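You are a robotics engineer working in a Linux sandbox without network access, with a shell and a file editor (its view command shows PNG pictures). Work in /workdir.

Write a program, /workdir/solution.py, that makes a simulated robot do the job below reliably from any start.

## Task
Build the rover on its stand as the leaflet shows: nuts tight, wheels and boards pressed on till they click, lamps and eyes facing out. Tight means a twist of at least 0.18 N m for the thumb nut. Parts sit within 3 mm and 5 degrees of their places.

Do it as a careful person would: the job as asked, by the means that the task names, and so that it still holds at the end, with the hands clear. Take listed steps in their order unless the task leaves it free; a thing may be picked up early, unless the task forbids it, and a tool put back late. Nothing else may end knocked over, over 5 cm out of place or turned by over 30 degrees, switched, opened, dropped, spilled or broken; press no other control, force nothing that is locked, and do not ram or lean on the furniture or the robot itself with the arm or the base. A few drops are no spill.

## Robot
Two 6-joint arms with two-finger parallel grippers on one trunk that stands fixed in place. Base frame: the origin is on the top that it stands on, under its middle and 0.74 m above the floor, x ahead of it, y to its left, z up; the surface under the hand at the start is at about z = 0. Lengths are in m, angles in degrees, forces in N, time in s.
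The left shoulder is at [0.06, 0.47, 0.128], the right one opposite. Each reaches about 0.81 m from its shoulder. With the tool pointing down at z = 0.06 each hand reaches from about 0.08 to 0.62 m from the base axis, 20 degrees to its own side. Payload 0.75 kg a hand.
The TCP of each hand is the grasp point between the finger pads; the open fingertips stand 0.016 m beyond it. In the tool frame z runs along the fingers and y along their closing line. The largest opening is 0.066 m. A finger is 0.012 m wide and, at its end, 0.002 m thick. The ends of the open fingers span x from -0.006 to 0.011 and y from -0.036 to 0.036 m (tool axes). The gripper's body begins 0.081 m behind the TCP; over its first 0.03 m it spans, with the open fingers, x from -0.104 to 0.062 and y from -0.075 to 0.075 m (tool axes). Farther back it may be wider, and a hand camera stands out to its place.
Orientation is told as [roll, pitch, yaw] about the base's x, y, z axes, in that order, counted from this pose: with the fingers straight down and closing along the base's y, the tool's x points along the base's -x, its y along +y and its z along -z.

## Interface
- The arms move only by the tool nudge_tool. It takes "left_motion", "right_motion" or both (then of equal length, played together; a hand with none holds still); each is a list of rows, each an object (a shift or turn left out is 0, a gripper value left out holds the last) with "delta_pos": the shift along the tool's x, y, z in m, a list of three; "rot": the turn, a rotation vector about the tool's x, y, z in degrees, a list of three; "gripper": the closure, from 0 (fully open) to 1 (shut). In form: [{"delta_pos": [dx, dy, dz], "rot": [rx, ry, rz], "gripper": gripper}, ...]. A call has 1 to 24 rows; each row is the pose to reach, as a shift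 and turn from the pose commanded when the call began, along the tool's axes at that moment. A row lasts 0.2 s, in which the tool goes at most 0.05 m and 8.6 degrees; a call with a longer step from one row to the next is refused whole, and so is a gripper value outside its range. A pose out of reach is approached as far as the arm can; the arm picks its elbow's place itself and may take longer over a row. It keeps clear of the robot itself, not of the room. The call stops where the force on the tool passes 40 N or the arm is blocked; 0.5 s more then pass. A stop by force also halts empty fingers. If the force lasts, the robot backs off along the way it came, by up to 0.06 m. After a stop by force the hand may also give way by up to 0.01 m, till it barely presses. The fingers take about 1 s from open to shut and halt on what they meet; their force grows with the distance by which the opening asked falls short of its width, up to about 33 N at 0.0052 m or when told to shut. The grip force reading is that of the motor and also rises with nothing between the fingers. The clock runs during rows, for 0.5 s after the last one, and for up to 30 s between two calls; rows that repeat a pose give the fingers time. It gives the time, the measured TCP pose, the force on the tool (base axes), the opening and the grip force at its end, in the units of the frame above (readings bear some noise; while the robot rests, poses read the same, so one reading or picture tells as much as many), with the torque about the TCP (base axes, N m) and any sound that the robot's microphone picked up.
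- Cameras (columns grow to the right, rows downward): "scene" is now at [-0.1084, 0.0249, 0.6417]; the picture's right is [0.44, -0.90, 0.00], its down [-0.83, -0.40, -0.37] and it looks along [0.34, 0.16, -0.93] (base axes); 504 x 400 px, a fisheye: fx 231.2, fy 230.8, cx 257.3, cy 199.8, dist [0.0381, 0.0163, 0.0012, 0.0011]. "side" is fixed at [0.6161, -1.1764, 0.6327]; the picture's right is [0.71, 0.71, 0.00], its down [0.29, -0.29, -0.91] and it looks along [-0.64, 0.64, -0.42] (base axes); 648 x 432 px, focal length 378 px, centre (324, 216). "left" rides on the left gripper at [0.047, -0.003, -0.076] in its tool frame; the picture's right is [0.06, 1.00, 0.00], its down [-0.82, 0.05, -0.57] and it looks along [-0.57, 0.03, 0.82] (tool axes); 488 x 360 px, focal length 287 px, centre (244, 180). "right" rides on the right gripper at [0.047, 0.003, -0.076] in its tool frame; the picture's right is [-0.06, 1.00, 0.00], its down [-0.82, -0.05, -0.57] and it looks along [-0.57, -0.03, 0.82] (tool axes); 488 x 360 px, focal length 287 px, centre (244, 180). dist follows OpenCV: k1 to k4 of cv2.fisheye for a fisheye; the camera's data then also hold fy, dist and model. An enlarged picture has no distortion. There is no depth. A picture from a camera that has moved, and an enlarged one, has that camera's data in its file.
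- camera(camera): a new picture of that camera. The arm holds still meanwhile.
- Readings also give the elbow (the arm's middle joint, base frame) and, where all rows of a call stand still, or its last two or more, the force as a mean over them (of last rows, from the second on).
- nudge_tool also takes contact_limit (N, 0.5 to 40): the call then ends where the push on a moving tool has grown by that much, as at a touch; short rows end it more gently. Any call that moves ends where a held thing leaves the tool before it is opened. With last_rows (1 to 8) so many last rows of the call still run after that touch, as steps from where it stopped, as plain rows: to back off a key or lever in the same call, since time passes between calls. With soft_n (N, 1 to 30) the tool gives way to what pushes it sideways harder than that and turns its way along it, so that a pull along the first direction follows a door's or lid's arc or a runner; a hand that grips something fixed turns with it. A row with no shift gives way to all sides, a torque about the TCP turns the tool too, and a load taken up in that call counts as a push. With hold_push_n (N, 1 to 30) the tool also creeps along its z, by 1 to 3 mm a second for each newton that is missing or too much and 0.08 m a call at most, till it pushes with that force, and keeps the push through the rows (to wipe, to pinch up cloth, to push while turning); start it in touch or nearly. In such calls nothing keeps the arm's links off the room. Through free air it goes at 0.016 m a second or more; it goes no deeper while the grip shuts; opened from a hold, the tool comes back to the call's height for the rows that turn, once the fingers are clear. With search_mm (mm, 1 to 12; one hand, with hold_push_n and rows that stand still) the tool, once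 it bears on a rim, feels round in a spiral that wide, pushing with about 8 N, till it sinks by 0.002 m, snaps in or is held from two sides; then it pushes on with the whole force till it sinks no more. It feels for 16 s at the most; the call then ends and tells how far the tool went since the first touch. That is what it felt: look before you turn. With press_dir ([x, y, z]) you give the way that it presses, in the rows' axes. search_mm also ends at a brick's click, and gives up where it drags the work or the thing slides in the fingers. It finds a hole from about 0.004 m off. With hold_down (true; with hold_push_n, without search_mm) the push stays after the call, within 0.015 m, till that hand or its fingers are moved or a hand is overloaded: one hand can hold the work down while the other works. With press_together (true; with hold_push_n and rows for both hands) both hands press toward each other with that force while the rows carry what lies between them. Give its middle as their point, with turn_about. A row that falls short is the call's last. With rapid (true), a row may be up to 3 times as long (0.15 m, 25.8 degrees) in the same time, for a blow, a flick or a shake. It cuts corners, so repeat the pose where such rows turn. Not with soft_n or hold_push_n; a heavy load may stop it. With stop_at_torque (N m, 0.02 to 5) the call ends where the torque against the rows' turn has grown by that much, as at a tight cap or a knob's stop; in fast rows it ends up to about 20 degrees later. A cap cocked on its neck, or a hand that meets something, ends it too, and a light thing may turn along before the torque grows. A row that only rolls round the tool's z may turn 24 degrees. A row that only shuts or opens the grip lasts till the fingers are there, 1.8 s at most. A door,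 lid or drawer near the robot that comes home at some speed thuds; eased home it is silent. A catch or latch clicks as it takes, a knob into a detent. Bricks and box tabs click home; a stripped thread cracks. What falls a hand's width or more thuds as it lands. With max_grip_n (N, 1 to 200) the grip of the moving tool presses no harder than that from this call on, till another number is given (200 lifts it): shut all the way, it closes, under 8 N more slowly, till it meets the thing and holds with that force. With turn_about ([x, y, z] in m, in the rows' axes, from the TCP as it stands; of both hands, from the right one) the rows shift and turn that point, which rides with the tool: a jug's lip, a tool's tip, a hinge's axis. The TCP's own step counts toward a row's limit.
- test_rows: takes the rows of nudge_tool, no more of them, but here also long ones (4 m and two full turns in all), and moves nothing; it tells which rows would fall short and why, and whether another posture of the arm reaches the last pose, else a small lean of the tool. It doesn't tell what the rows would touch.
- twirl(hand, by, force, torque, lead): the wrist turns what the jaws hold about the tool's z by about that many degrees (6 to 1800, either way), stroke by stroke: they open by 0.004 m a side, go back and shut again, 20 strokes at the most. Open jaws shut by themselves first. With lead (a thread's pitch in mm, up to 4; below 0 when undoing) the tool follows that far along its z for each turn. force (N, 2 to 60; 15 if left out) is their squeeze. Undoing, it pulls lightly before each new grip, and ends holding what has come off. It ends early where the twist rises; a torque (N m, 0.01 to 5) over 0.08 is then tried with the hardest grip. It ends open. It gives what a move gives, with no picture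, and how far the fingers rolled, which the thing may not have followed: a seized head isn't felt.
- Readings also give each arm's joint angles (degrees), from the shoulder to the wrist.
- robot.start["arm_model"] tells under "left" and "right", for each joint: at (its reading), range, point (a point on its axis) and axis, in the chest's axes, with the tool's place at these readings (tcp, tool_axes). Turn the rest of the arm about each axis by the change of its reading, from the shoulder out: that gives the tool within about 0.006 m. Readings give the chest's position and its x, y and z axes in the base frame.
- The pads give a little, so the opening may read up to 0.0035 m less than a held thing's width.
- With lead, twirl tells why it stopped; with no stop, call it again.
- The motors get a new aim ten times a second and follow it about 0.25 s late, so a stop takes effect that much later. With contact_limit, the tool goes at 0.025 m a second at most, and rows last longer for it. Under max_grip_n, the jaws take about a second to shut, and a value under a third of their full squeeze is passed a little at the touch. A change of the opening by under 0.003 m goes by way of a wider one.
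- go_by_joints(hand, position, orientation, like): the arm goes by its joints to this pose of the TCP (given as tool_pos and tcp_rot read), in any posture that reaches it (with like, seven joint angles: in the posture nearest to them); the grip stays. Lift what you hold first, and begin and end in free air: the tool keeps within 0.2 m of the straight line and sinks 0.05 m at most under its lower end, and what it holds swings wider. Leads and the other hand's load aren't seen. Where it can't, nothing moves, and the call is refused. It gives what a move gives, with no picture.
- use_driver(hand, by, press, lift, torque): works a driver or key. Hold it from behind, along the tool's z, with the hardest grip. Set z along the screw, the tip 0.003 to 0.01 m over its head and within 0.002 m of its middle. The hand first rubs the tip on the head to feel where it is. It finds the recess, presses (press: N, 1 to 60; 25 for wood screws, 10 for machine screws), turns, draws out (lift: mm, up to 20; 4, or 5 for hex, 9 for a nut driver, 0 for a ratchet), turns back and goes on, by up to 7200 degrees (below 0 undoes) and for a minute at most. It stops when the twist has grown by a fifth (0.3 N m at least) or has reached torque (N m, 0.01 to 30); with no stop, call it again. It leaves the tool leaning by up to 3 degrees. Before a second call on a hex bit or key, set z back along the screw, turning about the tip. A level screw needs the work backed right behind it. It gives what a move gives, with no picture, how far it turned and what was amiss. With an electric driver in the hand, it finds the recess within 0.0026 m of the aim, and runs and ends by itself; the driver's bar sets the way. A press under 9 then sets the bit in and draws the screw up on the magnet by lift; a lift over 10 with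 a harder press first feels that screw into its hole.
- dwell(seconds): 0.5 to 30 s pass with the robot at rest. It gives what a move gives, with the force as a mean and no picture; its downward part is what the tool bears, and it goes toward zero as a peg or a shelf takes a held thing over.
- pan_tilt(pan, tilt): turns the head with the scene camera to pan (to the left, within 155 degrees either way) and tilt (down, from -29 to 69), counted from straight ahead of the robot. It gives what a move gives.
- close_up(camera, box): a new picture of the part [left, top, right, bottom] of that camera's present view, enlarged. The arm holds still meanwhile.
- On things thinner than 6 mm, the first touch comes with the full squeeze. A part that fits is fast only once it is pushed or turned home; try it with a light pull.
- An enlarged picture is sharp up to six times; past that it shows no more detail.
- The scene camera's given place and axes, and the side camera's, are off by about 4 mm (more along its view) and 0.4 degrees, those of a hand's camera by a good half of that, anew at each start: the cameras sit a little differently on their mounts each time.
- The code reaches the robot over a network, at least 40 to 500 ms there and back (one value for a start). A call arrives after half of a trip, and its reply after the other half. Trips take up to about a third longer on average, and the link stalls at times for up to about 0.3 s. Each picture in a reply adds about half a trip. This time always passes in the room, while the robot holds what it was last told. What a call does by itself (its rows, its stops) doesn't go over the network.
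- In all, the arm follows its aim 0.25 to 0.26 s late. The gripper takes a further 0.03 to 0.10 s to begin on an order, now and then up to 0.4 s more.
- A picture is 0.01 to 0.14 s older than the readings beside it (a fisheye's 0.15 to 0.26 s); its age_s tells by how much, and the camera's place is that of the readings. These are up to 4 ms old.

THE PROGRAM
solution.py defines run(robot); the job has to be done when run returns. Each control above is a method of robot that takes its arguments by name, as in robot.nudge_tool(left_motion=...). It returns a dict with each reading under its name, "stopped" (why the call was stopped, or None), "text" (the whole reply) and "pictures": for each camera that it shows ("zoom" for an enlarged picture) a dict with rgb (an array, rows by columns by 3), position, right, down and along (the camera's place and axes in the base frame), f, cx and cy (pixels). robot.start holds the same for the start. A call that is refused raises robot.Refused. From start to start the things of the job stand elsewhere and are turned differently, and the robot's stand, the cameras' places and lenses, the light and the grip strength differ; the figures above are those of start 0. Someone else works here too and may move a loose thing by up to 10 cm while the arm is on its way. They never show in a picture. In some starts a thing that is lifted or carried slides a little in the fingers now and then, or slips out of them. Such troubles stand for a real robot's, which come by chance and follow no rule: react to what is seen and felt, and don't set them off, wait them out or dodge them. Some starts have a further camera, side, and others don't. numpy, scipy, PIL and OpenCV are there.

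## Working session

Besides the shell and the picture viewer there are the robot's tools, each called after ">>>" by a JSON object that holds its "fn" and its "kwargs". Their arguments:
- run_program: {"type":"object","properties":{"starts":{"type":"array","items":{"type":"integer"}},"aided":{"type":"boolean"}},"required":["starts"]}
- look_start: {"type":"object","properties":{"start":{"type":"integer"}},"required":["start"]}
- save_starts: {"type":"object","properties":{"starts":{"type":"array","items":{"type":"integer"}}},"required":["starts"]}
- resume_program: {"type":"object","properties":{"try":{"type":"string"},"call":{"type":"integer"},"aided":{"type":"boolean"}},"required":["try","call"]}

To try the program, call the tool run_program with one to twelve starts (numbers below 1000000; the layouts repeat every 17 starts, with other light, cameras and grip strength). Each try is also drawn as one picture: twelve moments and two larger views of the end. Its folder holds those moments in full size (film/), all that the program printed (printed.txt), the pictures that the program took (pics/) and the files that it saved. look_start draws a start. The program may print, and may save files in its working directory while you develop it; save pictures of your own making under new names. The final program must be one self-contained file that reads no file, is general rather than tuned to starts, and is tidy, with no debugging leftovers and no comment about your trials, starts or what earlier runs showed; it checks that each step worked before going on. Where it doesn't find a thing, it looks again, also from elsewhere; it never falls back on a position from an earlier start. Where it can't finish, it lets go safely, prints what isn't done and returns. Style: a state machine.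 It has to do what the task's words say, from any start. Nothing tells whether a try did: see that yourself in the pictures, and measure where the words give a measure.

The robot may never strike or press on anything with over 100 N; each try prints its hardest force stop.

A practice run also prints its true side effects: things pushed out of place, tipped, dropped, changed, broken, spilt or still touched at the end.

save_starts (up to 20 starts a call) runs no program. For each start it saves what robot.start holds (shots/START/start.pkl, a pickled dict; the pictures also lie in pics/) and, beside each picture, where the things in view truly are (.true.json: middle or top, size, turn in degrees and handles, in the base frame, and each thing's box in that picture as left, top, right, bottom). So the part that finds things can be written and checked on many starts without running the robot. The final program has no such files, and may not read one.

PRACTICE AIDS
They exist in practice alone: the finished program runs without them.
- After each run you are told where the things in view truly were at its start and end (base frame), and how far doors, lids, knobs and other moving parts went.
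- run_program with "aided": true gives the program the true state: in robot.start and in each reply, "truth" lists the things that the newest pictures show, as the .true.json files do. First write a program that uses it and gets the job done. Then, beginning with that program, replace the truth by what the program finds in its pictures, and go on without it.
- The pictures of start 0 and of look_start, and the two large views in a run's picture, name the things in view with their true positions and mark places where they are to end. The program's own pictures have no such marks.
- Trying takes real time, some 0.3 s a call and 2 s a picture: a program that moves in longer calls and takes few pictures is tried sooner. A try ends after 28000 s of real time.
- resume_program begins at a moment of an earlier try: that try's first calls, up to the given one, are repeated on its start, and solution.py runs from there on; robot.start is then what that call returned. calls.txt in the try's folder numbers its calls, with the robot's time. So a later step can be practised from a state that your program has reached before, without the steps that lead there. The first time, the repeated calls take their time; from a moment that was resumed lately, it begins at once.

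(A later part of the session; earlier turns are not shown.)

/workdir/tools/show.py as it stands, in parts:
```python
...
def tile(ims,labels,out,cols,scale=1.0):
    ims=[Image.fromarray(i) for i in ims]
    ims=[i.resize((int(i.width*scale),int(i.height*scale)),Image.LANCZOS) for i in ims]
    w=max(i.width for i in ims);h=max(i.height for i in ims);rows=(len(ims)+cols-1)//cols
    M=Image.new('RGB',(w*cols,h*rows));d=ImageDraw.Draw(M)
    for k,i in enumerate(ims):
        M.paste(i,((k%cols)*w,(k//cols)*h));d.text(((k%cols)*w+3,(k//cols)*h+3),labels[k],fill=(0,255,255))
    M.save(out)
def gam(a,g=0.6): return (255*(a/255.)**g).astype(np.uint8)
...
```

>>> {"fn": "run_program", "kwargs": {"starts": [112,113,114,115,116,117,118,119,120,121,122,123]}}

```text
start 112: the program ran to its end; ended at 1671 s after 1317 calls; force stops 0; side effects: none; picture: runs/034_start112/film.png
truly, at the start (base frame, m): build stand middle [0.168, -0.039, 0.02], turned -70.0 degrees; rover chassis middle [0.191, 0.297, 0.04], turned -90.0 degrees; battery pack middle [0.048, 0.314, 0.019], turned -90.0 degrees; rover deck middle [0.189, 0.194, 0.019], turned -90.0 degrees; range finder middle [0.088, -0.326, 0.018], turned -90.0 degrees; drive motor middle [0.247, -0.273, 0.015], turned 0.0 degrees; deck spacer middle [0.024, 0.236, 0.021], turned -90.0 degrees; light bar middle [0.041, -0.226, 0.013], turned -180.0 degrees; drive motor middle [0.247, -0.211, 0.015], turned 0.0 degrees; deck spacer middle [0.024, 0.184, 0.021], turned -90.0 degrees; light bar middle [0.041, -0.316, 0.013], turned -180.0 degrees; drive wheel middle [0.156, -0.342, 0.034], turned 0.0 degrees; drive wheel middle [0.246, -0.342, 0.034], turned 0.0 degrees; thumb nut middle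 [0.072, 0.236, 0.011], turned -90.0 degrees; thumb nut middle [0.072, 0.184, 0.011], turned -90.0 degrees; computer module middle [0.159, -0.201, 0.012], turned -90.0 degrees
truly, at the end (base frame, m): build stand middle [0.168, -0.039, 0.02], turned -70.0 degrees; rover chassis middle [0.171, -0.038, 0.049], turned -70.0 degrees; battery pack middle [0.169, -0.039, 0.049], turned -70.0 degrees; rover deck middle [0.163, -0.042, 0.073], turned -70.0 degrees; range finder middle [0.094, -0.066, 0.085], turned -70.0 degrees; drive motor middle [0.165, -0.002, 0.045], turned 20.0 degrees; light bar middle [0.161, -0.017, 0.08], turned 110.0 degrees; drive motor middle [0.19, -0.07, 0.045], turned 20.0 degrees; light bar middle [0.177, -0.063, 0.08], turned -70.0 degrees; drive wheel middle [0.139, 0.007, 0.045], turned 20.0 degrees; drive wheel middle [0.176, -0.093, 0.045], turned 20.0 degrees; thumb nut middle [0.118, -0.057, 0.079], turned -101.0 degrees; thumb nut middle [0.219, -0.021, 0.079], turned -99.0 degrees; computer module middle [0.169, -0.039, 0.08], turned -70.0 degrees; driver shield middle [0.169, -0.039, 0.091], turned -70.0 degrees; tilt module middle [0.152, -0.046, 0.099], turned -70.0 degrees
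Heard at the right wheel: snap.
Heard at the left wheel: snap.
Setback (approach, battery): it is not where it was
The rear nut is tight at 0.30 N m.
The front nut is tight at 0.31 N m.
Heard at the computer: snap.
Heard at the green board: snap, pop.
Heard at the computer: snap.
Heard at the purple board: snap, pop.
Heard at the computer: snap.
Heard at the blue board: snap.
The rover is built.

start 113: the program ran to its end; ended at 1416 s after 1358 calls; force stops 0; side effects: none; picture: runs/034_start113/film.png
truly, at the start (base frame, m): build stand middle [0.161, -0.036, 0.02], turned -72.0 degrees; rover chassis middle [0.191, 0.3, 0.04], turned -87.0 degrees; battery pack middle [0.047, 0.308, 0.019], turned -87.0 degrees; rover deck middle [0.196, 0.197, 0.019], turned -87.0 degrees; range finder middle [0.055, -0.325, 0.018], turned -95.0 degrees; drive motor middle [0.218, -0.288, 0.015], turned -5.0 degrees; deck spacer middle [0.028, 0.229, 0.021], turned -87.0 degrees; light bar middle [0.017, -0.221, 0.013], turned 175.0 degrees; drive motor middle [0.224, -0.226, 0.015], turned -5.0 degrees; deck spacer middle [0.031, 0.177, 0.021], turned -87.0 degrees; light bar middle [0.009, -0.311, 0.013], turned 175.0 degrees; drive wheel middle [0.121, -0.348, 0.034], turned -5.0 degrees; drive wheel middle [0.211, -0.357, 0.034], turned -5.0 degrees; thumb nut middle [0.076, 0.232, 0.011], turned -87.0 degrees; thumb nut middle [0.079, 0.18, 0.011], turned -87.0 degrees; computer module middle [0.137, -0.208, 0.012], turned -95.0 degrees
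truly, at the end (base frame, m): build stand middle [0.161, -0.036, 0.02], turned -72.0 degrees; rover chassis middle [0.164, -0.036, 0.049], turned -72.0 degrees; battery pack middle [0.162, -0.037, 0.049], turned -72.0 degrees; rover deck middle [0.155, -0.039, 0.073], turned -72.0 degrees; range finder middle [0.085, -0.061, 0.085], turned -72.0 degrees; drive motor middle [0.159, 0.001, 0.045], turned 18.0 degrees; deck spacer middle [0.11, -0.054, 0.051], turned -72.0 degrees; light bar middle [0.153, -0.014, 0.08], turned 108.0 degrees; drive motor middle [0.182, -0.069, 0.045], turned 18.0 degrees; deck spacer middle [0.212, -0.02, 0.051], turned -72.0 degrees; light bar middle [0.169, -0.06, 0.08], turned -72.0 degrees; drive wheel middle [0.134, 0.01, 0.045], turned 18.0 degrees; drive wheel middle [0.167, -0.091, 0.045], turned 18.0 degrees; thumb nut middle [0.11, -0.053, 0.079], turned -106.0 degrees; thumb nut middle [0.213, -0.02, 0.079], turned -103.0 degrees; computer module middle [0.161, -0.037, 0.08], turned -72.0 degrees
Heard at the right wheel: snap.
Heard at the left wheel: snap.
The rear nut is tight at 0.32 N m.
Setback (tighten, front nut): it is not on its post
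The front nut is tight at 0.32 N m.
Heard at the computer: snap.
Heard at the green board: snap.
Heard at the purple board: snap, pop.
Heard at the computer: snap.
Heard at the blue board: snap.
The rover is built.

start 114: the program ran to its end; ended at 1540 s after 1252 calls; force stops 0; side effects: none; picture: runs/034_start114/film.png
truly, at the start (base frame, m): build stand middle [0.18, 0.004, 0.02], turned -97.0 degrees; rover chassis middle [0.19, 0.305, 0.04], turned -85.0 degrees; battery pack middle [0.046, 0.308, 0.019], turned -85.0 degrees; rover deck middle [0.199, 0.202, 0.019], turned -85.0 degrees; range finder middle [0.082, -0.329, 0.018], turned -93.0 degrees; drive motor middle [0.244, -0.286, 0.015], turned -3.0 degrees; deck spacer middle [0.03, 0.228, 0.021], turned -85.0 degrees; light bar middle [0.041, -0.226, 0.013], turned 177.0 degrees; drive motor middle [0.247, -0.224, 0.015], turned -3.0 degrees; deck spacer middle [0.035, 0.176, 0.021], turned -85.0 degrees; light bar middle [0.036, -0.316, 0.013], turned 177.0 degrees; drive wheel middle [0.149, -0.349, 0.034], turned -3.0 degrees; drive wheel middle [0.239, -0.355, 0.034], turned -3.0 degrees; thumb nut middle [0.078, 0.233, 0.011], turned -85.0 degrees; thumb nut middle [0.083, 0.181, 0.011], turned -85.0 degrees; computer module middle [0.16, -0.209, 0.012], turned -93.0 degrees
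truly, at the end (base frame, m): build stand middle [0.18, 0.005, 0.02], turned -98.0 degrees; rover chassis middle [0.183, 0.004, 0.049], turned -97.0 degrees; battery pack middle [0.18, 0.005, 0.049], turned 83.0 degrees; rover deck middle [0.174, 0.005, 0.073], turned -98.0 degrees; range finder middle [0.101, 0.015, 0.085], turned -98.0 degrees; drive motor middle [0.194, 0.04, 0.045], turned -7.0 degrees; light bar middle [0.184, 0.029, 0.08], turned 82.0 degrees; drive motor middle [0.185, -0.032, 0.045], turned -7.0 degrees; deck spacer middle [0.233, -0.003, 0.051], turned -98.0 degrees; light bar middle [0.177, -0.019, 0.08], turned -98.0 degrees; drive wheel middle [0.175, 0.059, 0.045], turned -7.0 degrees; drive wheel middle [0.162, -0.047, 0.045], turned -7.0 degrees; thumb nut middle [0.127, 0.012, 0.079], turned -130.0 degrees; thumb nut middle [0.234, -0.002, 0.079], turned -135.0 degrees; computer module middle [0.18, 0.004, 0.08], turned -98.0 degrees; driver shield middle [0.18, 0.004, 0.091], turned -98.0 degrees
Heard at the right wheel: snap.
Heard at the left wheel: snap.
Setback (take, deck): stopped in row 6 (left hand): the held thing left the tool; the commanded pose is now the measured one
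The rear nut is tight at 0.35 N m.
The front nut is tight at 0.34 N m.
Heard at the computer: snap.
Heard at the green board: snap, pop.
Heard at the computer: snap.
Heard at the purple board: snap.
Heard at the blue board: snap.
The rover is built.

start 115: the program ran to its end; ended at 1435 s after 1291 calls; force stops 0; side effects: none; picture: runs/034_start115/film.png
truly, at the start (base frame, m): build stand middle [0.177, 0.008, 0.02], turned -83.0 degrees; rover chassis middle [0.163, 0.283, 0.04], turned -86.0 degrees; battery pack middle [0.019, 0.289, 0.019], turned -86.0 degrees; rover deck middle [0.169, 0.18, 0.019], turned -86.0 degrees; range finder middle [0.055, -0.325, 0.018], turned -94.0 degrees; drive motor middle [0.217, -0.285, 0.015], turned -4.0 degrees; deck spacer middle [0.0, 0.21, 0.021], turned -86.0 degrees; light bar middle [0.016, -0.222, 0.013], turned 176.0 degrees; drive motor middle [0.222, -0.223, 0.015], turned -4.0 degrees; deck spacer middle [0.004, 0.158, 0.021], turned -86.0 degrees; light bar middle [0.009, -0.311, 0.013], turned 176.0 degrees; drive wheel middle [0.122, -0.347, 0.034], turned -4.0 degrees; drive wheel middle [0.211, -0.355, 0.034], turned -4.0 degrees; thumb nut middle [0.048, 0.213, 0.011], turned -86.0 degrees; thumb nut middle [0.052, 0.161, 0.011], turned -86.0 degrees; computer module middle [0.135, -0.207, 0.012], turned -94.0 degrees
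truly, at the end (base frame, m): build stand middle [0.177, 0.009, 0.02], turned -83.0 degrees; rover chassis middle [0.18, 0.009, 0.049], turned -83.0 degrees; battery pack middle [0.177, 0.009, 0.049], turned -83.0 degrees; rover deck middle [0.17, 0.008, 0.073], turned -83.0 degrees; range finder middle [0.097, -0.001, 0.085], turned -83.0 degrees; drive motor middle [0.182, 0.045, 0.045], turned 7.0 degrees; deck spacer middle [0.123, 0.002, 0.051], turned -84.0 degrees; light bar middle [0.173, 0.033, 0.08], turned 97.0 degrees; drive motor middle [0.191, -0.027, 0.045], turned 7.0 degrees; deck spacer middle [0.23, 0.015, 0.051], turned -83.0 degrees; light bar middle [0.179, -0.016, 0.08], turned -83.0 degrees; drive wheel middle [0.159, 0.059, 0.045], turned 7.0 degrees; drive wheel middle [0.172, -0.046, 0.045], turned 7.0 degrees; thumb nut middle [0.123, 0.002, 0.079], turned -114.0 degrees; thumb nut middle [0.231, 0.015, 0.079], turned -115.0 degrees; computer module middle [0.176, 0.008, 0.08], turned -84.0 degrees
Heard at the right wheel: snap.
Setback (press, left wheel): it does not click
Heard at the left wheel: snap.
The rear nut is tight at 0.34 N m.
Setback (approach, front nut): it is not where it was
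The front nut is tight at 0.32 N m.
Heard at the computer: snap.
Heard at the green board: snap.
Heard at the purple board: snap.
Heard at the blue board: snap.
The rover is built.

start 116: the program ran to its end; ended at 1516 s after 1260 calls; force stops 0; side effects: none; picture: runs/034_start116/film.png
truly, at the start (base frame, m): build stand middle [0.194, -0.044, 0.02], turned -89.0 degrees; rover chassis middle [0.183, 0.27, 0.04], turned -95.0 degrees; battery pack middle [0.042, 0.3, 0.019], turned -95.0 degrees; rover deck middle [0.172, 0.168, 0.019], turned -95.0 degrees; range finder middle [0.068, -0.32, 0.018], turned -85.0 degrees; drive motor middle [0.221, -0.253, 0.015], turned 5.0 degrees; deck spacer middle [0.011, 0.225, 0.021], turned -95.0 degrees; light bar middle [0.012, -0.225, 0.013], turned -175.0 degrees; drive motor middle [0.215, -0.191, 0.015], turned 5.0 degrees; deck spacer middle [0.006, 0.173, 0.021], turned -95.0 degrees; light bar middle [0.02, -0.314, 0.013], turned -175.0 degrees; drive wheel middle [0.137, -0.33, 0.034], turned 5.0 degrees; drive wheel middle [0.227, -0.322, 0.034], turned 5.0 degrees; thumb nut middle [0.059, 0.22, 0.011], turned -95.0 degrees; thumb nut middle [0.054, 0.169, 0.011], turned -95.0 degrees; computer module middle [0.127, -0.19, 0.012], turned -85.0 degrees
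truly, at the end (base frame, m): build stand middle [0.194, -0.043, 0.02], turned -89.0 degrees; rover chassis middle [0.197, -0.043, 0.049], turned -90.0 degrees; battery pack middle [0.194, -0.043, 0.049], turned -90.0 degrees; rover deck middle [0.187, -0.043, 0.073], turned -90.0 degrees; range finder middle [0.114, -0.042, 0.085], turned -90.0 degrees; drive motor middle [0.203, -0.007, 0.045], turned 0.0 degrees; deck spacer middle [0.14, -0.043, 0.051], turned -90.0 degrees; light bar middle [0.193, -0.018, 0.08], turned 90.0 degrees; drive motor middle [0.203, -0.08, 0.045], turned 1.0 degrees; light bar middle [0.194, -0.067, 0.08], turned -90.0 degrees; drive wheel middle [0.182, 0.009, 0.045], turned 0.0 degrees; drive wheel middle [0.182, -0.097, 0.045], turned 1.0 degrees; thumb nut middle [0.14, -0.044, 0.079], turned -123.0 degrees; thumb nut middle [0.248, -0.043, 0.079], turned -136.0 degrees; computer module middle [0.193, -0.043, 0.08], turned -90.0 degrees; driver shield middle [0.193, -0.043, 0.091], turned -90.0 degrees
Heard at the right wheel: snap.
Heard at the left wheel: snap.
The rear nut is tight at 0.29 N m.
The front nut is tight at 0.31 N m.
Heard at the computer: snap.
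Heard at the green board: snap, pop.
Heard at the computer: snap.
Heard at the purple board: snap.
Heard at the blue board: snap.
The rover is built.

start 117: the program ran to its end; ended at 1107 s after 1089 calls; force stops 0; side effects: none; picture: runs/034_start117/film.png
truly, at the start (base frame, m): build stand middle [0.175, -0.045, 0.02], turned -86.0 degrees; rover chassis middle [0.176, 0.29, 0.04], turned -82.0 degrees; battery pack middle [0.032, 0.287, 0.019], turned -82.0 degrees; rover deck middle [0.189, 0.188, 0.019], turned -82.0 degrees; range finder middle [0.07, -0.308, 0.018], turned -92.0 degrees; drive motor middle [0.23, -0.26, 0.015], turned -2.0 degrees; deck spacer middle [0.019, 0.206, 0.021], turned -82.0 degrees; light bar middle [0.025, -0.207, 0.013], turned 178.0 degrees; drive motor middle [0.231, -0.198, 0.015], turned -2.0 degrees; deck spacer middle [0.026, 0.155, 0.021], turned -82.0 degrees; light bar middle [0.022, -0.297, 0.013], turned 178.0 degrees; drive wheel middle [0.137, -0.327, 0.034], turned -2.0 degrees; drive wheel middle [0.227, -0.33, 0.034], turned -2.0 degrees; thumb nut middle [0.067, 0.213, 0.011], turned -82.0 degrees; thumb nut middle [0.074, 0.161, 0.011], turned -82.0 degrees; computer module middle [0.144, -0.186, 0.012], turned -92.0 degrees
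truly, at the end (base frame, m): build stand middle [0.175, -0.045, 0.02], turned -86.0 degrees; rover chassis middle [0.178, -0.045, 0.049], turned -86.0 degrees; battery pack middle [0.175, -0.045, 0.049], turned -86.0 degrees; rover deck middle [0.168, -0.046, 0.073], turned -87.0 degrees; range finder middle [0.095, -0.05, 0.085], turned -86.0 degrees; drive motor middle [0.181, -0.008, 0.045], turned 4.0 degrees; light bar middle [0.173, -0.021, 0.08], turned 93.0 degrees; drive motor middle [0.186, -0.081, 0.045], turned 4.0 degrees; light bar middle [0.176, -0.07, 0.08], turned -86.0 degrees; drive wheel middle [0.159, 0.007, 0.045], turned 4.0 degrees; drive wheel middle [0.167, -0.099, 0.045], turned 4.0 degrees; thumb nut middle [0.121, -0.049, 0.079], turned -118.0 degrees; thumb nut middle [0.229, -0.042, 0.079], turned -113.0 degrees; computer module middle [0.174, -0.045, 0.08], turned -86.0 degrees; driver shield middle [0.174, -0.045, 0.091], turned -87.0 degrees; tilt module middle [0.156, -0.046, 0.099], turned -87.0 degrees
Setback (approach, right motor): it is not where it was
Heard at the right wheel: snap.
Heard at the left wheel: snap.
The rear nut is tight at 0.30 N m.
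The front nut is tight at 0.30 N m.
Heard at the computer: snap.
Heard at the green board: snap.
Heard at the purple board: snap.
Heard at the blue board: snap.
The rover is built.

start 118: the program ran to its end; ended at 1144 s after 1155 calls; force stops 0; side effects: none; picture: runs/034_start118/film.png
truly, at the start (base frame, m): build stand middle [0.144, -0.021, 0.02], turned -101.0 degrees; rover chassis middle [0.177, 0.288, 0.04], turned -80.0 degrees; battery pack middle [0.033, 0.28, 0.019], turned -80.0 degrees; rover deck middle [0.193, 0.186, 0.019], turned -80.0 degrees; range finder middle [0.061, -0.316, 0.018], turned -97.0 degrees; drive motor middle [0.225, -0.284, 0.015], turned -7.0 degrees; deck spacer middle [0.023, 0.199, 0.021], turned -80.0 degrees; light bar middle [0.026, -0.211, 0.013], turned 173.0 degrees; drive motor middle [0.232, -0.222, 0.015], turned -7.0 degrees; deck spacer middle [0.032, 0.148, 0.021], turned -80.0 degrees; light bar middle [0.015, -0.301, 0.013], turned 173.0 degrees; drive wheel middle [0.126, -0.341, 0.034], turned -7.0 degrees; drive wheel middle [0.216, -0.353, 0.034], turned -7.0 degrees; thumb nut middle [0.07, 0.207, 0.011], turned -80.0 degrees; thumb nut middle [0.079, 0.156, 0.011], turned -80.0 degrees; computer module middle [0.146, -0.202, 0.012], turned -97.0 degrees
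truly, at the end (base frame, m): build stand middle [0.144, -0.021, 0.02], turned -102.0 degrees; rover chassis middle [0.147, -0.022, 0.049], turned -102.0 degrees; battery pack middle [0.145, -0.021, 0.049], turned 78.0 degrees; rover deck middle [0.137, -0.019, 0.073], turned -102.0 degrees; range finder middle [0.066, -0.004, 0.085], turned -102.0 degrees; drive motor middle [0.161, 0.012, 0.045], turned -12.0 degrees; deck spacer middle [0.092, -0.009, 0.051], turned -101.0 degrees; light bar middle [0.148, 0.003, 0.08], turned 78.0 degrees; drive motor middle [0.146, -0.058, 0.045], turned -11.0 degrees; deck spacer middle [0.197, -0.032, 0.051], turned -102.0 degrees; light bar middle [0.139, -0.044, 0.08], turned -102.0 degrees; drive wheel middle [0.143, 0.033, 0.045], turned -12.0 degrees; drive wheel middle [0.122, -0.071, 0.045], turned -11.0 degrees; thumb nut middle [0.091, -0.01, 0.079], turned -133.0 degrees; thumb nut middle [0.197, -0.032, 0.079], turned -130.0 degrees; computer module middle [0.144, -0.02, 0.08], turned -102.0 degrees
Heard at the right wheel: snap.
Heard at the left wheel: snap.
The rear nut is tight at 0.29 N m.
The front nut is tight at 0.30 N m.
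Heard at the computer: snap.
Heard at the green board: snap.
Heard at the purple board: snap.
Heard at the blue board: snap.
The rover is built.

start 119: the program ran to its end; ended at 1738 s after 1452 calls; force stops 0; side effects: none; picture: runs/034_start119/film.png
truly, at the start (base frame, m): build stand middle [0.198, -0.036, 0.02], turned -124.0 degrees; rover chassis middle [0.183, 0.283, 0.04], turned -98.0 degrees; battery pack middle [0.044, 0.32, 0.019], turned -98.0 degrees; rover deck middle [0.167, 0.181, 0.019], turned -98.0 degrees; range finder middle [0.074, -0.323, 0.018], turned -92.0 degrees; drive motor middle [0.234, -0.275, 0.015], turned -2.0 degrees; deck spacer middle [0.009, 0.246, 0.021], turned -98.0 degrees; light bar middle [0.03, -0.221, 0.013], turned 178.0 degrees; drive motor middle [0.236, -0.213, 0.015], turned -2.0 degrees; deck spacer middle [0.002, 0.195, 0.021], turned -98.0 degrees; light bar middle [0.027, -0.311, 0.013], turned 178.0 degrees; drive wheel middle [0.141, -0.341, 0.034], turned -2.0 degrees; drive wheel middle [0.231, -0.345, 0.034], turned -2.0 degrees; thumb nut middle [0.057, 0.239, 0.011], turned -98.0 degrees; thumb nut middle [0.049, 0.188, 0.011], turned -98.0 degrees; computer module middle [0.148, -0.201, 0.012], turned -92.0 degrees
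truly, at the end (base frame, m): build stand middle [0.198, -0.036, 0.02], turned -124.0 degrees; rover chassis middle [0.201, -0.038, 0.049], turned -125.0 degrees; battery pack middle [0.198, -0.037, 0.049], turned 55.0 degrees; rover deck middle [0.193, -0.033, 0.073], turned -125.0 degrees; range finder middle [0.133, 0.009, 0.085], turned -125.0 degrees; drive motor middle [0.227, -0.012, 0.045], turned -35.0 degrees; light bar middle [0.213, -0.016, 0.08], turned 55.0 degrees; drive motor middle [0.185, -0.072, 0.045], turned -34.0 degrees; deck spacer middle [0.243, -0.068, 0.051], turned -80.0 degrees; light bar middle [0.185, -0.057, 0.08], turned -125.0 degrees; drive wheel middle [0.219, 0.013, 0.045], turned -34.0 degrees; drive wheel middle [0.158, -0.074, 0.045], turned -34.0 degrees; thumb nut middle [0.154, -0.006, 0.079], turned -161.0 degrees; thumb nut middle [0.243, -0.067, 0.079], turned 114.0 degrees; computer module middle [0.199, -0.037, 0.08], turned -125.0 degrees; driver shield middle [0.199, -0.037, 0.091], turned -125.0 degrees
Setback (inspect, right motor): it sits askew
Heard at the right wheel: snap.
Heard at the left wheel: snap.
Setback (tighten, rear nut): it is not on its post
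The rear nut is tight at 0.29 N m.
The front nut is tight at 0.34 N m.
Heard at the computer: snap.
Heard at the green board: snap, pop.
Heard at the computer: snap.
Heard at the purple board: snap.
Heard at the blue board: snap.
The rover is built.

start 120: the program ran to its end; ended at 1540 s after 1245 calls; force stops 0; side effects: none; picture: runs/034_start120/film.png
truly, at the start (base frame, m): build stand middle [0.176, -0.01, 0.02], turned -86.0 degrees; rover chassis middle [0.186, 0.279, 0.04], turned -99.0 degrees; battery pack middle [0.047, 0.317, 0.019], turned -99.0 degrees; rover deck middle [0.168, 0.177, 0.019], turned -99.0 degrees; range finder middle [0.077, -0.324, 0.018], turned -81.0 degrees; drive motor middle [0.226, -0.247, 0.015], turned 9.0 degrees; deck spacer middle [0.011, 0.244, 0.021], turned -99.0 degrees; light bar middle [0.015, -0.232, 0.013], turned -171.0 degrees; drive motor middle [0.216, -0.186, 0.015], turned 9.0 degrees; deck spacer middle [0.003, 0.192, 0.021], turned -99.0 degrees; light bar middle [0.029, -0.321, 0.013], turned -171.0 degrees; drive wheel middle [0.147, -0.33, 0.034], turned 9.0 degrees; drive wheel middle [0.236, -0.316, 0.034], turned 9.0 degrees; thumb nut middle [0.059, 0.236, 0.011], turned -99.0 degrees; thumb nut middle [0.051, 0.185, 0.011], turned -99.0 degrees; computer module middle [0.128, -0.19, 0.012], turned -81.0 degrees
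truly, at the end (base frame, m): build stand middle [0.176, -0.01, 0.02], turned -87.0 degrees; rover chassis middle [0.18, -0.009, 0.049], turned -87.0 degrees; battery pack middle [0.177, -0.01, 0.049], turned -86.0 degrees; rover deck middle [0.17, -0.009, 0.073], turned -87.0 degrees; range finder middle [0.098, -0.014, 0.085], turned -87.0 degrees; drive motor middle [0.184, 0.027, 0.045], turned 4.0 degrees; light bar middle [0.176, 0.015, 0.08], turned 93.0 degrees; drive motor middle [0.188, -0.045, 0.045], turned 4.0 degrees; light bar middle [0.178, -0.034, 0.08], turned -87.0 degrees; drive wheel middle [0.162, 0.043, 0.045], turned 4.0 degrees; drive wheel middle [0.168, -0.063, 0.045], turned 4.0 degrees; thumb nut middle [0.123, -0.013, 0.079], turned -118.0 degrees; thumb nut middle [0.23, -0.006, 0.079], turned -117.0 degrees; computer module middle [0.177, -0.009, 0.08], turned -87.0 degrees; driver shield middle [0.177, -0.009, 0.091], turned -87.0 degrees; tilt module middle [0.159, -0.01, 0.099], turned -87.0 degrees
Heard at the right wheel: snap.
Heard at the left wheel: snap.
The rear nut is tight at 0.34 N m.
The front nut is tight at 0.32 N m.
Heard at the computer: snap.
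Heard at the green board: snap.
Heard at the purple board: snap, pop, pop, snap.
Heard at the green board: snap.
Heard at the blue board: snap.
The rover is built.

start 121: the program ran to its end; ended at 1510 s after 1198 calls; force stops 0; side effects: none; picture: runs/034_start121/film.png
truly, at the start (base frame, m): build stand middle [0.192, 0.02, 0.02], turned -79.0 degrees; rover chassis middle [0.194, 0.277, 0.04], turned -86.0 degrees; battery pack middle [0.05, 0.285, 0.019], turned -86.0 degrees; rover deck middle [0.199, 0.174, 0.019], turned -86.0 degrees; range finder middle [0.075, -0.316, 0.018], turned -93.0 degrees; drive motor middle [0.235, -0.271, 0.015], turned -3.0 degrees; deck spacer middle [0.031, 0.205, 0.021], turned -86.0 degrees; light bar middle [0.032, -0.214, 0.013], turned 177.0 degrees; drive motor middle [0.238, -0.209, 0.015], turned -3.0 degrees; deck spacer middle [0.035, 0.153, 0.021], turned -86.0 degrees; light bar middle [0.028, -0.304, 0.013], turned 177.0 degrees; drive wheel middle [0.142, -0.336, 0.034], turned -3.0 degrees; drive wheel middle [0.231, -0.341, 0.034], turned -3.0 degrees; thumb nut middle [0.079, 0.208, 0.011], turned -86.0 degrees; thumb nut middle [0.082, 0.157, 0.011], turned -86.0 degrees; computer module middle [0.151, -0.195, 0.012], turned -93.0 degrees
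truly, at the end (base frame, m): build stand middle [0.192, 0.021, 0.02], turned -80.0 degrees; rover chassis middle [0.194, 0.021, 0.049], turned -79.0 degrees; battery pack middle [0.191, 0.02, 0.049], turned -80.0 degrees; rover deck middle [0.184, 0.019, 0.073], turned -80.0 degrees; range finder middle [0.113, 0.006, 0.085], turned -80.0 degrees; drive motor middle [0.194, 0.058, 0.045], turned 11.0 degrees; light bar middle [0.186, 0.044, 0.08], turned 100.0 degrees; drive motor middle [0.207, -0.014, 0.045], turned 11.0 degrees; deck spacer middle [0.244, 0.03, 0.051], turned -79.0 degrees; light bar middle [0.195, -0.004, 0.08], turned -79.0 degrees; drive wheel middle [0.17, 0.07, 0.045], turned 11.0 degrees; drive wheel middle [0.19, -0.034, 0.045], turned 11.0 degrees; thumb nut middle [0.138, 0.01, 0.079], turned -106.0 degrees; thumb nut middle [0.245, 0.03, 0.079], turned -110.0 degrees; computer module middle [0.191, 0.02, 0.08], turned -80.0 degrees; driver shield middle [0.191, 0.02, 0.091], turned -80.0 degrees
Heard at the right wheel: snap.
Heard at the left wheel: snap.
The rear nut is tight at 0.30 N m.
The front nut is tight at 0.30 N m.
Heard at the computer: snap.
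Heard at the green board: snap, pop.
Heard at the computer: snap.
Heard at the purple board: snap.
Heard at the blue board: snap.
The rover is built.

start 122: the program ran to its end; ended at 1346 s after 1230 calls; force stops 0; side effects: none; picture: runs/034_start122/film.png
truly, at the start (base frame, m): build stand middle [0.153, -0.048, 0.02], turned -97.0 degrees; rover chassis middle [0.193, 0.281, 0.04], turned -91.0 degrees; battery pack middle [0.051, 0.301, 0.019], turned -91.0 degrees; rover deck middle [0.19, 0.179, 0.019], turned -91.0 degrees; range finder middle [0.061, -0.33, 0.018], turned -93.0 degrees; drive motor middle [0.222, -0.286, 0.015], turned -3.0 degrees; deck spacer middle [0.025, 0.224, 0.021], turned -91.0 degrees; light bar middle [0.02, -0.227, 0.013], turned 177.0 degrees; drive motor middle [0.226, -0.225, 0.015], turned -3.0 degrees; deck spacer middle [0.024, 0.172, 0.021], turned -91.0 degrees; light bar middle [0.014, -0.317, 0.013], turned 177.0 degrees; drive wheel middle [0.128, -0.35, 0.034], turned -3.0 degrees; drive wheel middle [0.218, -0.356, 0.034], turned -3.0 degrees; thumb nut middle [0.073, 0.223, 0.011], turned -91.0 degrees; thumb nut middle [0.072, 0.171, 0.011], turned -91.0 degrees; computer module middle [0.139, -0.21, 0.012], turned -93.0 degrees
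truly, at the end (base frame, m): build stand middle [0.153, -0.048, 0.02], turned -97.0 degrees; rover chassis middle [0.156, -0.049, 0.049], turned -97.0 degrees; battery pack middle [0.152, -0.049, 0.049], turned 83.0 degrees; rover deck middle [0.146, -0.047, 0.073], turned -97.0 degrees; range finder middle [0.074, -0.038, 0.085], turned -97.0 degrees; drive motor middle [0.166, -0.013, 0.045], turned -7.0 degrees; light bar middle [0.156, -0.024, 0.08], turned 83.0 degrees; drive motor middle [0.157, -0.085, 0.045], turned -7.0 degrees; light bar middle [0.149, -0.072, 0.08], turned -97.0 degrees; drive wheel middle [0.147, 0.006, 0.045], turned -7.0 degrees; drive wheel middle [0.134, -0.1, 0.045], turned -7.0 degrees; thumb nut middle [0.099, -0.041, 0.079], turned -129.0 degrees; thumb nut middle [0.206, -0.055, 0.079], turned -125.0 degrees; computer module middle [0.153, -0.048, 0.08], turned -97.0 degrees; driver shield middle [0.153, -0.048, 0.091], turned -97.0 degrees; tilt module middle [0.135, -0.046, 0.099], turned -98.0 degrees
Heard at the right wheel: snap.
Heard at the left wheel: snap.
The rear nut is tight at 0.29 N m.
The front nut is tight at 0.30 N m.
Heard at the computer: snap.
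Heard at the green board: snap.
Heard at the purple board: snap.
Heard at the blue board: snap.
The rover is built.

start 123: the program ran to its end; ended at 359 s after 235 calls; force stops 0; side effects: none; picture: runs/034_start123/film.png
truly, at the start (base frame, m): build stand middle [0.157, -0.038, 0.02], turned -59.0 degrees; rover chassis middle [0.168, 0.292, 0.04], turned -85.0 degrees; battery pack middle [0.024, 0.296, 0.019], turned -85.0 degrees; rover deck middle [0.176, 0.19, 0.019], turned -85.0 degrees; range finder middle [0.068, -0.327, 0.018], turned -84.0 degrees; drive motor middle [0.221, -0.26, 0.015], turned 6.0 degrees; deck spacer middle [0.007, 0.216, 0.021], turned -85.0 degrees; light bar middle [0.012, -0.232, 0.013], turned -174.0 degrees; drive motor middle [0.215, -0.198, 0.015], turned 6.0 degrees; deck spacer middle [0.012, 0.164, 0.021], turned -85.0 degrees; light bar middle [0.02, -0.322, 0.013], turned -174.0 degrees; drive wheel middle [0.137, -0.337, 0.034], turned 6.0 degrees; drive wheel middle [0.227, -0.329, 0.034], turned 5.0 degrees; thumb nut middle [0.055, 0.221, 0.011], turned -85.0 degrees; thumb nut middle [0.06, 0.169, 0.011], turned -85.0 degrees; computer module middle [0.127, -0.197, 0.012], turned -84.0 degrees
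truly, at the end (base frame, m): build stand middle [0.07, -0.069, 0.02], turned -53.0 degrees; rover chassis middle [0.178, -0.059, 0.029], turned -47.0 degrees; battery pack middle [0.024, 0.296, 0.019], turned -85.0 degrees; rover deck middle [0.176, 0.19, 0.019], turned -85.0 degrees; range finder middle [0.068, -0.327, 0.018], turned -84.0 degrees; drive motor middle [0.221, -0.26, 0.015], turned 6.0 degrees; deck spacer middle [0.007, 0.216, 0.021], turned -85.0 degrees; light bar middle [0.012, -0.232, 0.013], turned -174.0 degrees; drive motor middle [0.215, -0.198, 0.015], turned 6.0 degrees; deck spacer middle [0.012, 0.164, 0.021], turned -85.0 degrees; light bar middle [0.02, -0.322, 0.013], turned -174.0 degrees; drive wheel middle [0.137, -0.337, 0.034], turned 6.0 degrees; drive wheel middle [0.227, -0.329, 0.034], turned 5.0 degrees; thumb nut middle [0.055, 0.221, 0.011], turned -85.0 degrees; thumb nut middle [0.06, 0.169, 0.011], turned -85.0 degrees; computer module middle [0.127, -0.197, 0.012], turned -84.0 degrees
Setback (acquaint, chassis): the hand does not see what it should
Setback (acquaint, chassis): the hand does not see what it should
Setback (acquaint, chassis): the hand does not see what it should
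Setback (acquaint, chassis): the hand does not see what it should
Setback (acquaint, chassis): the hand does not see what it should
Setback (acquaint, chassis): the hand does not see what it should
Setback (acquaint, chassis): the hand does not see what it should
Setback (inspect, chassis): it is not in its place
Setback (approach, chassis): the hand does not see what it should
Setback (approach, chassis): the hand does not see what it should
Not done: chassis, right motor, left motor, right wheel, left wheel, rear spacer, front spacer, battery, deck, rear nut, front nut, computer, green board, purple board, blue board, left light bar, right light bar, range finder
```

```bash
cd /workdir
ls runs/034_start123 runs/034_start123/film; ls runs/034_start123/pics | grep png | head -60 | tr '\n' ' '; python3 -c "
from PIL import Image;import glob
print(Image.open('runs/034_start123/film.png').size,[Image.open(f).size for f in sorted(glob.glob('runs/034_start123/film/*.png'))[-3:]])"; cat tools/show.py
```

```text
runs/034_start123:
calls.txt
film
film.png
pics
printed.txt
solution.py

runs/034_start123/film:
00_0s.png
01_25s.png
02_56s.png
03_74s.png
04_95s.png
05_115s.png
06_148s.png
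07_169s.png
08_236s.png
09_313s.png
10_356s.png
11_359s.png
000_left.png 000_right.png 000_scene.png 000_side.png 004_left.png 006_zoom.png 009_right.png 010_zoom.png 011_scene.png 012_zoom.png 013_zoom.png 014_zoom.png 019_left.png 023_left.png 026_left.png 033_scene.png 034_zoom.png 035_zoom.png 036_zoom.png 037_scene.png 038_zoom.png 043_left.png 050_scene.png 051_zoom.png 052_zoom.png 053_zoom.png 054_scene.png 055_zoom.png 060_left.png 068_scene.png 069_zoom.png 070_zoom.png 071_zoom.png 072_scene.png 073_zoom.png 078_left.png 086_scene.png 087_zoom.png 088_zoom.png 089_zoom.png 090_scene.png 091_zoom.png 096_left.png 103_scene.png 104_zoom.png 105_zoom.png 106_zoom.png 107_scene.png 108_zoom.png 113_left.png 115_left.png 122_scene.png 123_zoom.png 124_zoom.png 125_zoom.png 126_scene.png 127_zoom.png 131_left.png 139_scene.png 140_zoom.png (1280, 1000) [(640, 400), (640, 400), (640, 400)]
import sys,pickle,re,numpy as np
from PIL import Image, ImageDraw
def tile(ims,labels,out,cols,scale=1.0):
    ims=[Image.fromarray(i) for i in ims]
    ims=[i.resize((int(i.width*scale),int(i.height*scale)),Image.LANCZOS) for i in ims]
    w=max(i.width for i in ims);h=max(i.height for i in ims);rows=(len(ims)+cols-1)//cols
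    M=Image.new('RGB',(w*cols,h*rows));d=ImageDraw.Draw(M)
    for k,i in enumerate(ims):
        M.paste(i,((k%cols)*w,(k//cols)*h));d.text(((k%cols)*w+3,(k//cols)*h+3),labels[k],fill=(0,255,255))
    M.save(out)
def gam(a,g=0.6): return (255*(a/255.)**g).astype(np.uint8)
if __name__=='__main__':
    L=pickle.load(open(sys.argv[1]+'/log.pkl','rb'))
    S=[(i,e) for i,e in enumerate(L) if e[0]=='pic' and re.search(sys.argv[2],e[1]+' '+e[2]+(' Z' if e[5] is not None else ' F'))]
    tile([gam(e[3]['rgb'][::-1,::-1] if e[1]!='scene' else e[3]['rgb']) for i,e in S],[f'{i} {e[2]}' for i,e in S],sys.argv[3],int(sys.argv[4]),float(sys.argv[5]))
```

View /workdir/runs/034_start123/film.png

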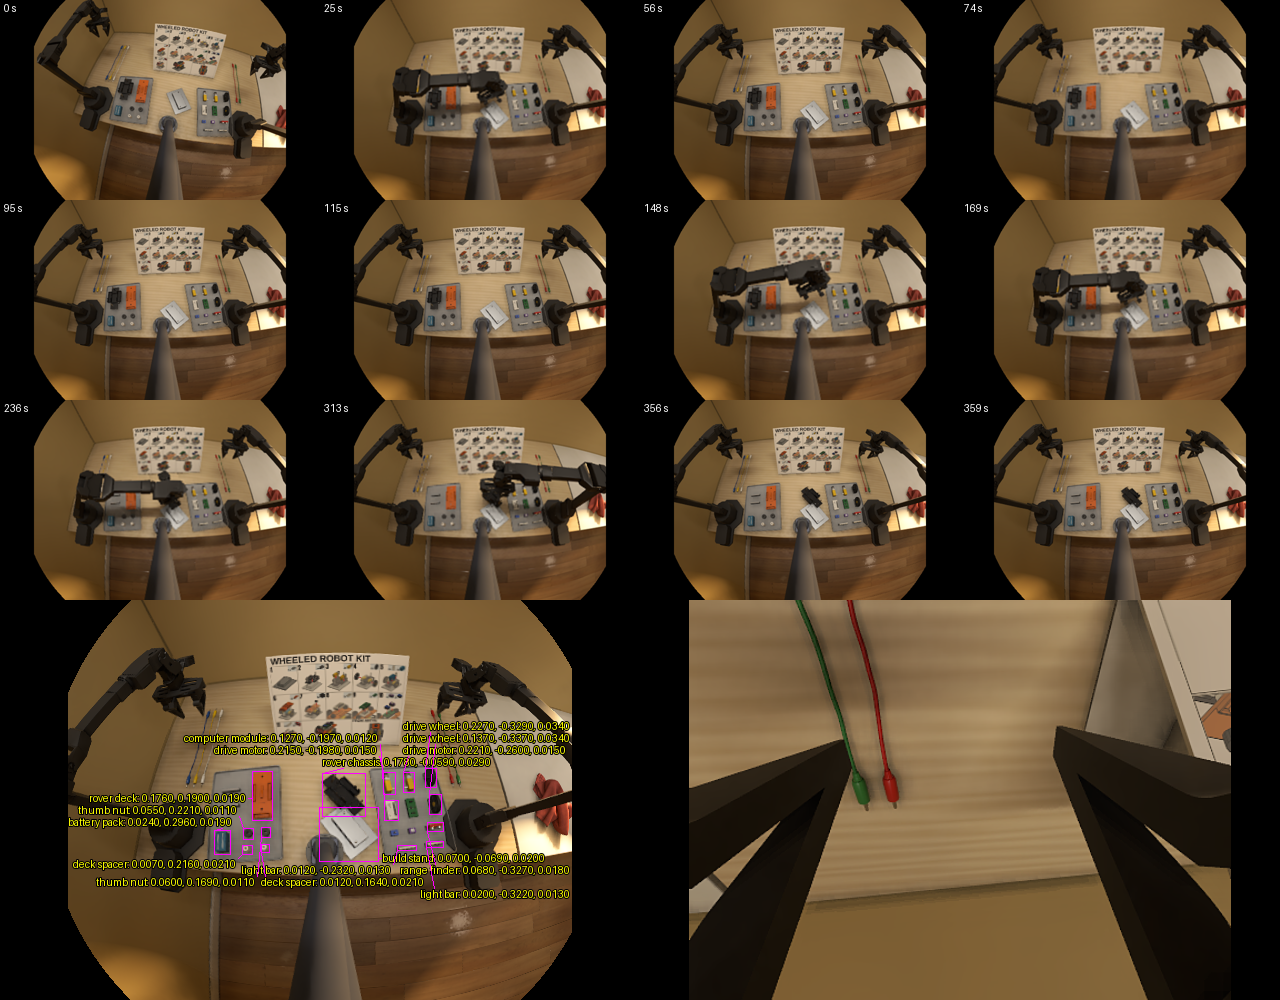

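```bash
cd /workdir; cat > tools/ends.py <<'EOF'
# montage of each try's last wide hand picture (the review look) -> tmp/a.png, and of the film's end view -> tmp/b.png
import sys,glob,numpy as np
from PIL import Image
from show import tile,gam
A,B,N=[],[],[]
for d in sorted(glob.glob('/workdir/runs/'+sys.argv[1])):
    f=sorted(glob.glob(d+'/pics/*t.png'),key=lambda f:int(f.split('/')[-1].split('_')[0]))[-2]
    A.append(gam(np.array(Image.open(f).convert('RGB')))[::-1,::-1]);N.append(d[-8:])
    B.append(gam(np.array(Image.open(sorted(glob.glob(d+'/film/*.png'))[-1]).convert('RGB')))[110:300,150:490])
tile(A,N,'/workdir/tmp/a.png',4,1);tile(B,N,'/workdir/tmp/b.png',4,1.1)
EOF
cd tools; python3 ends.py '034_start*'
```

```text
(no output)
```

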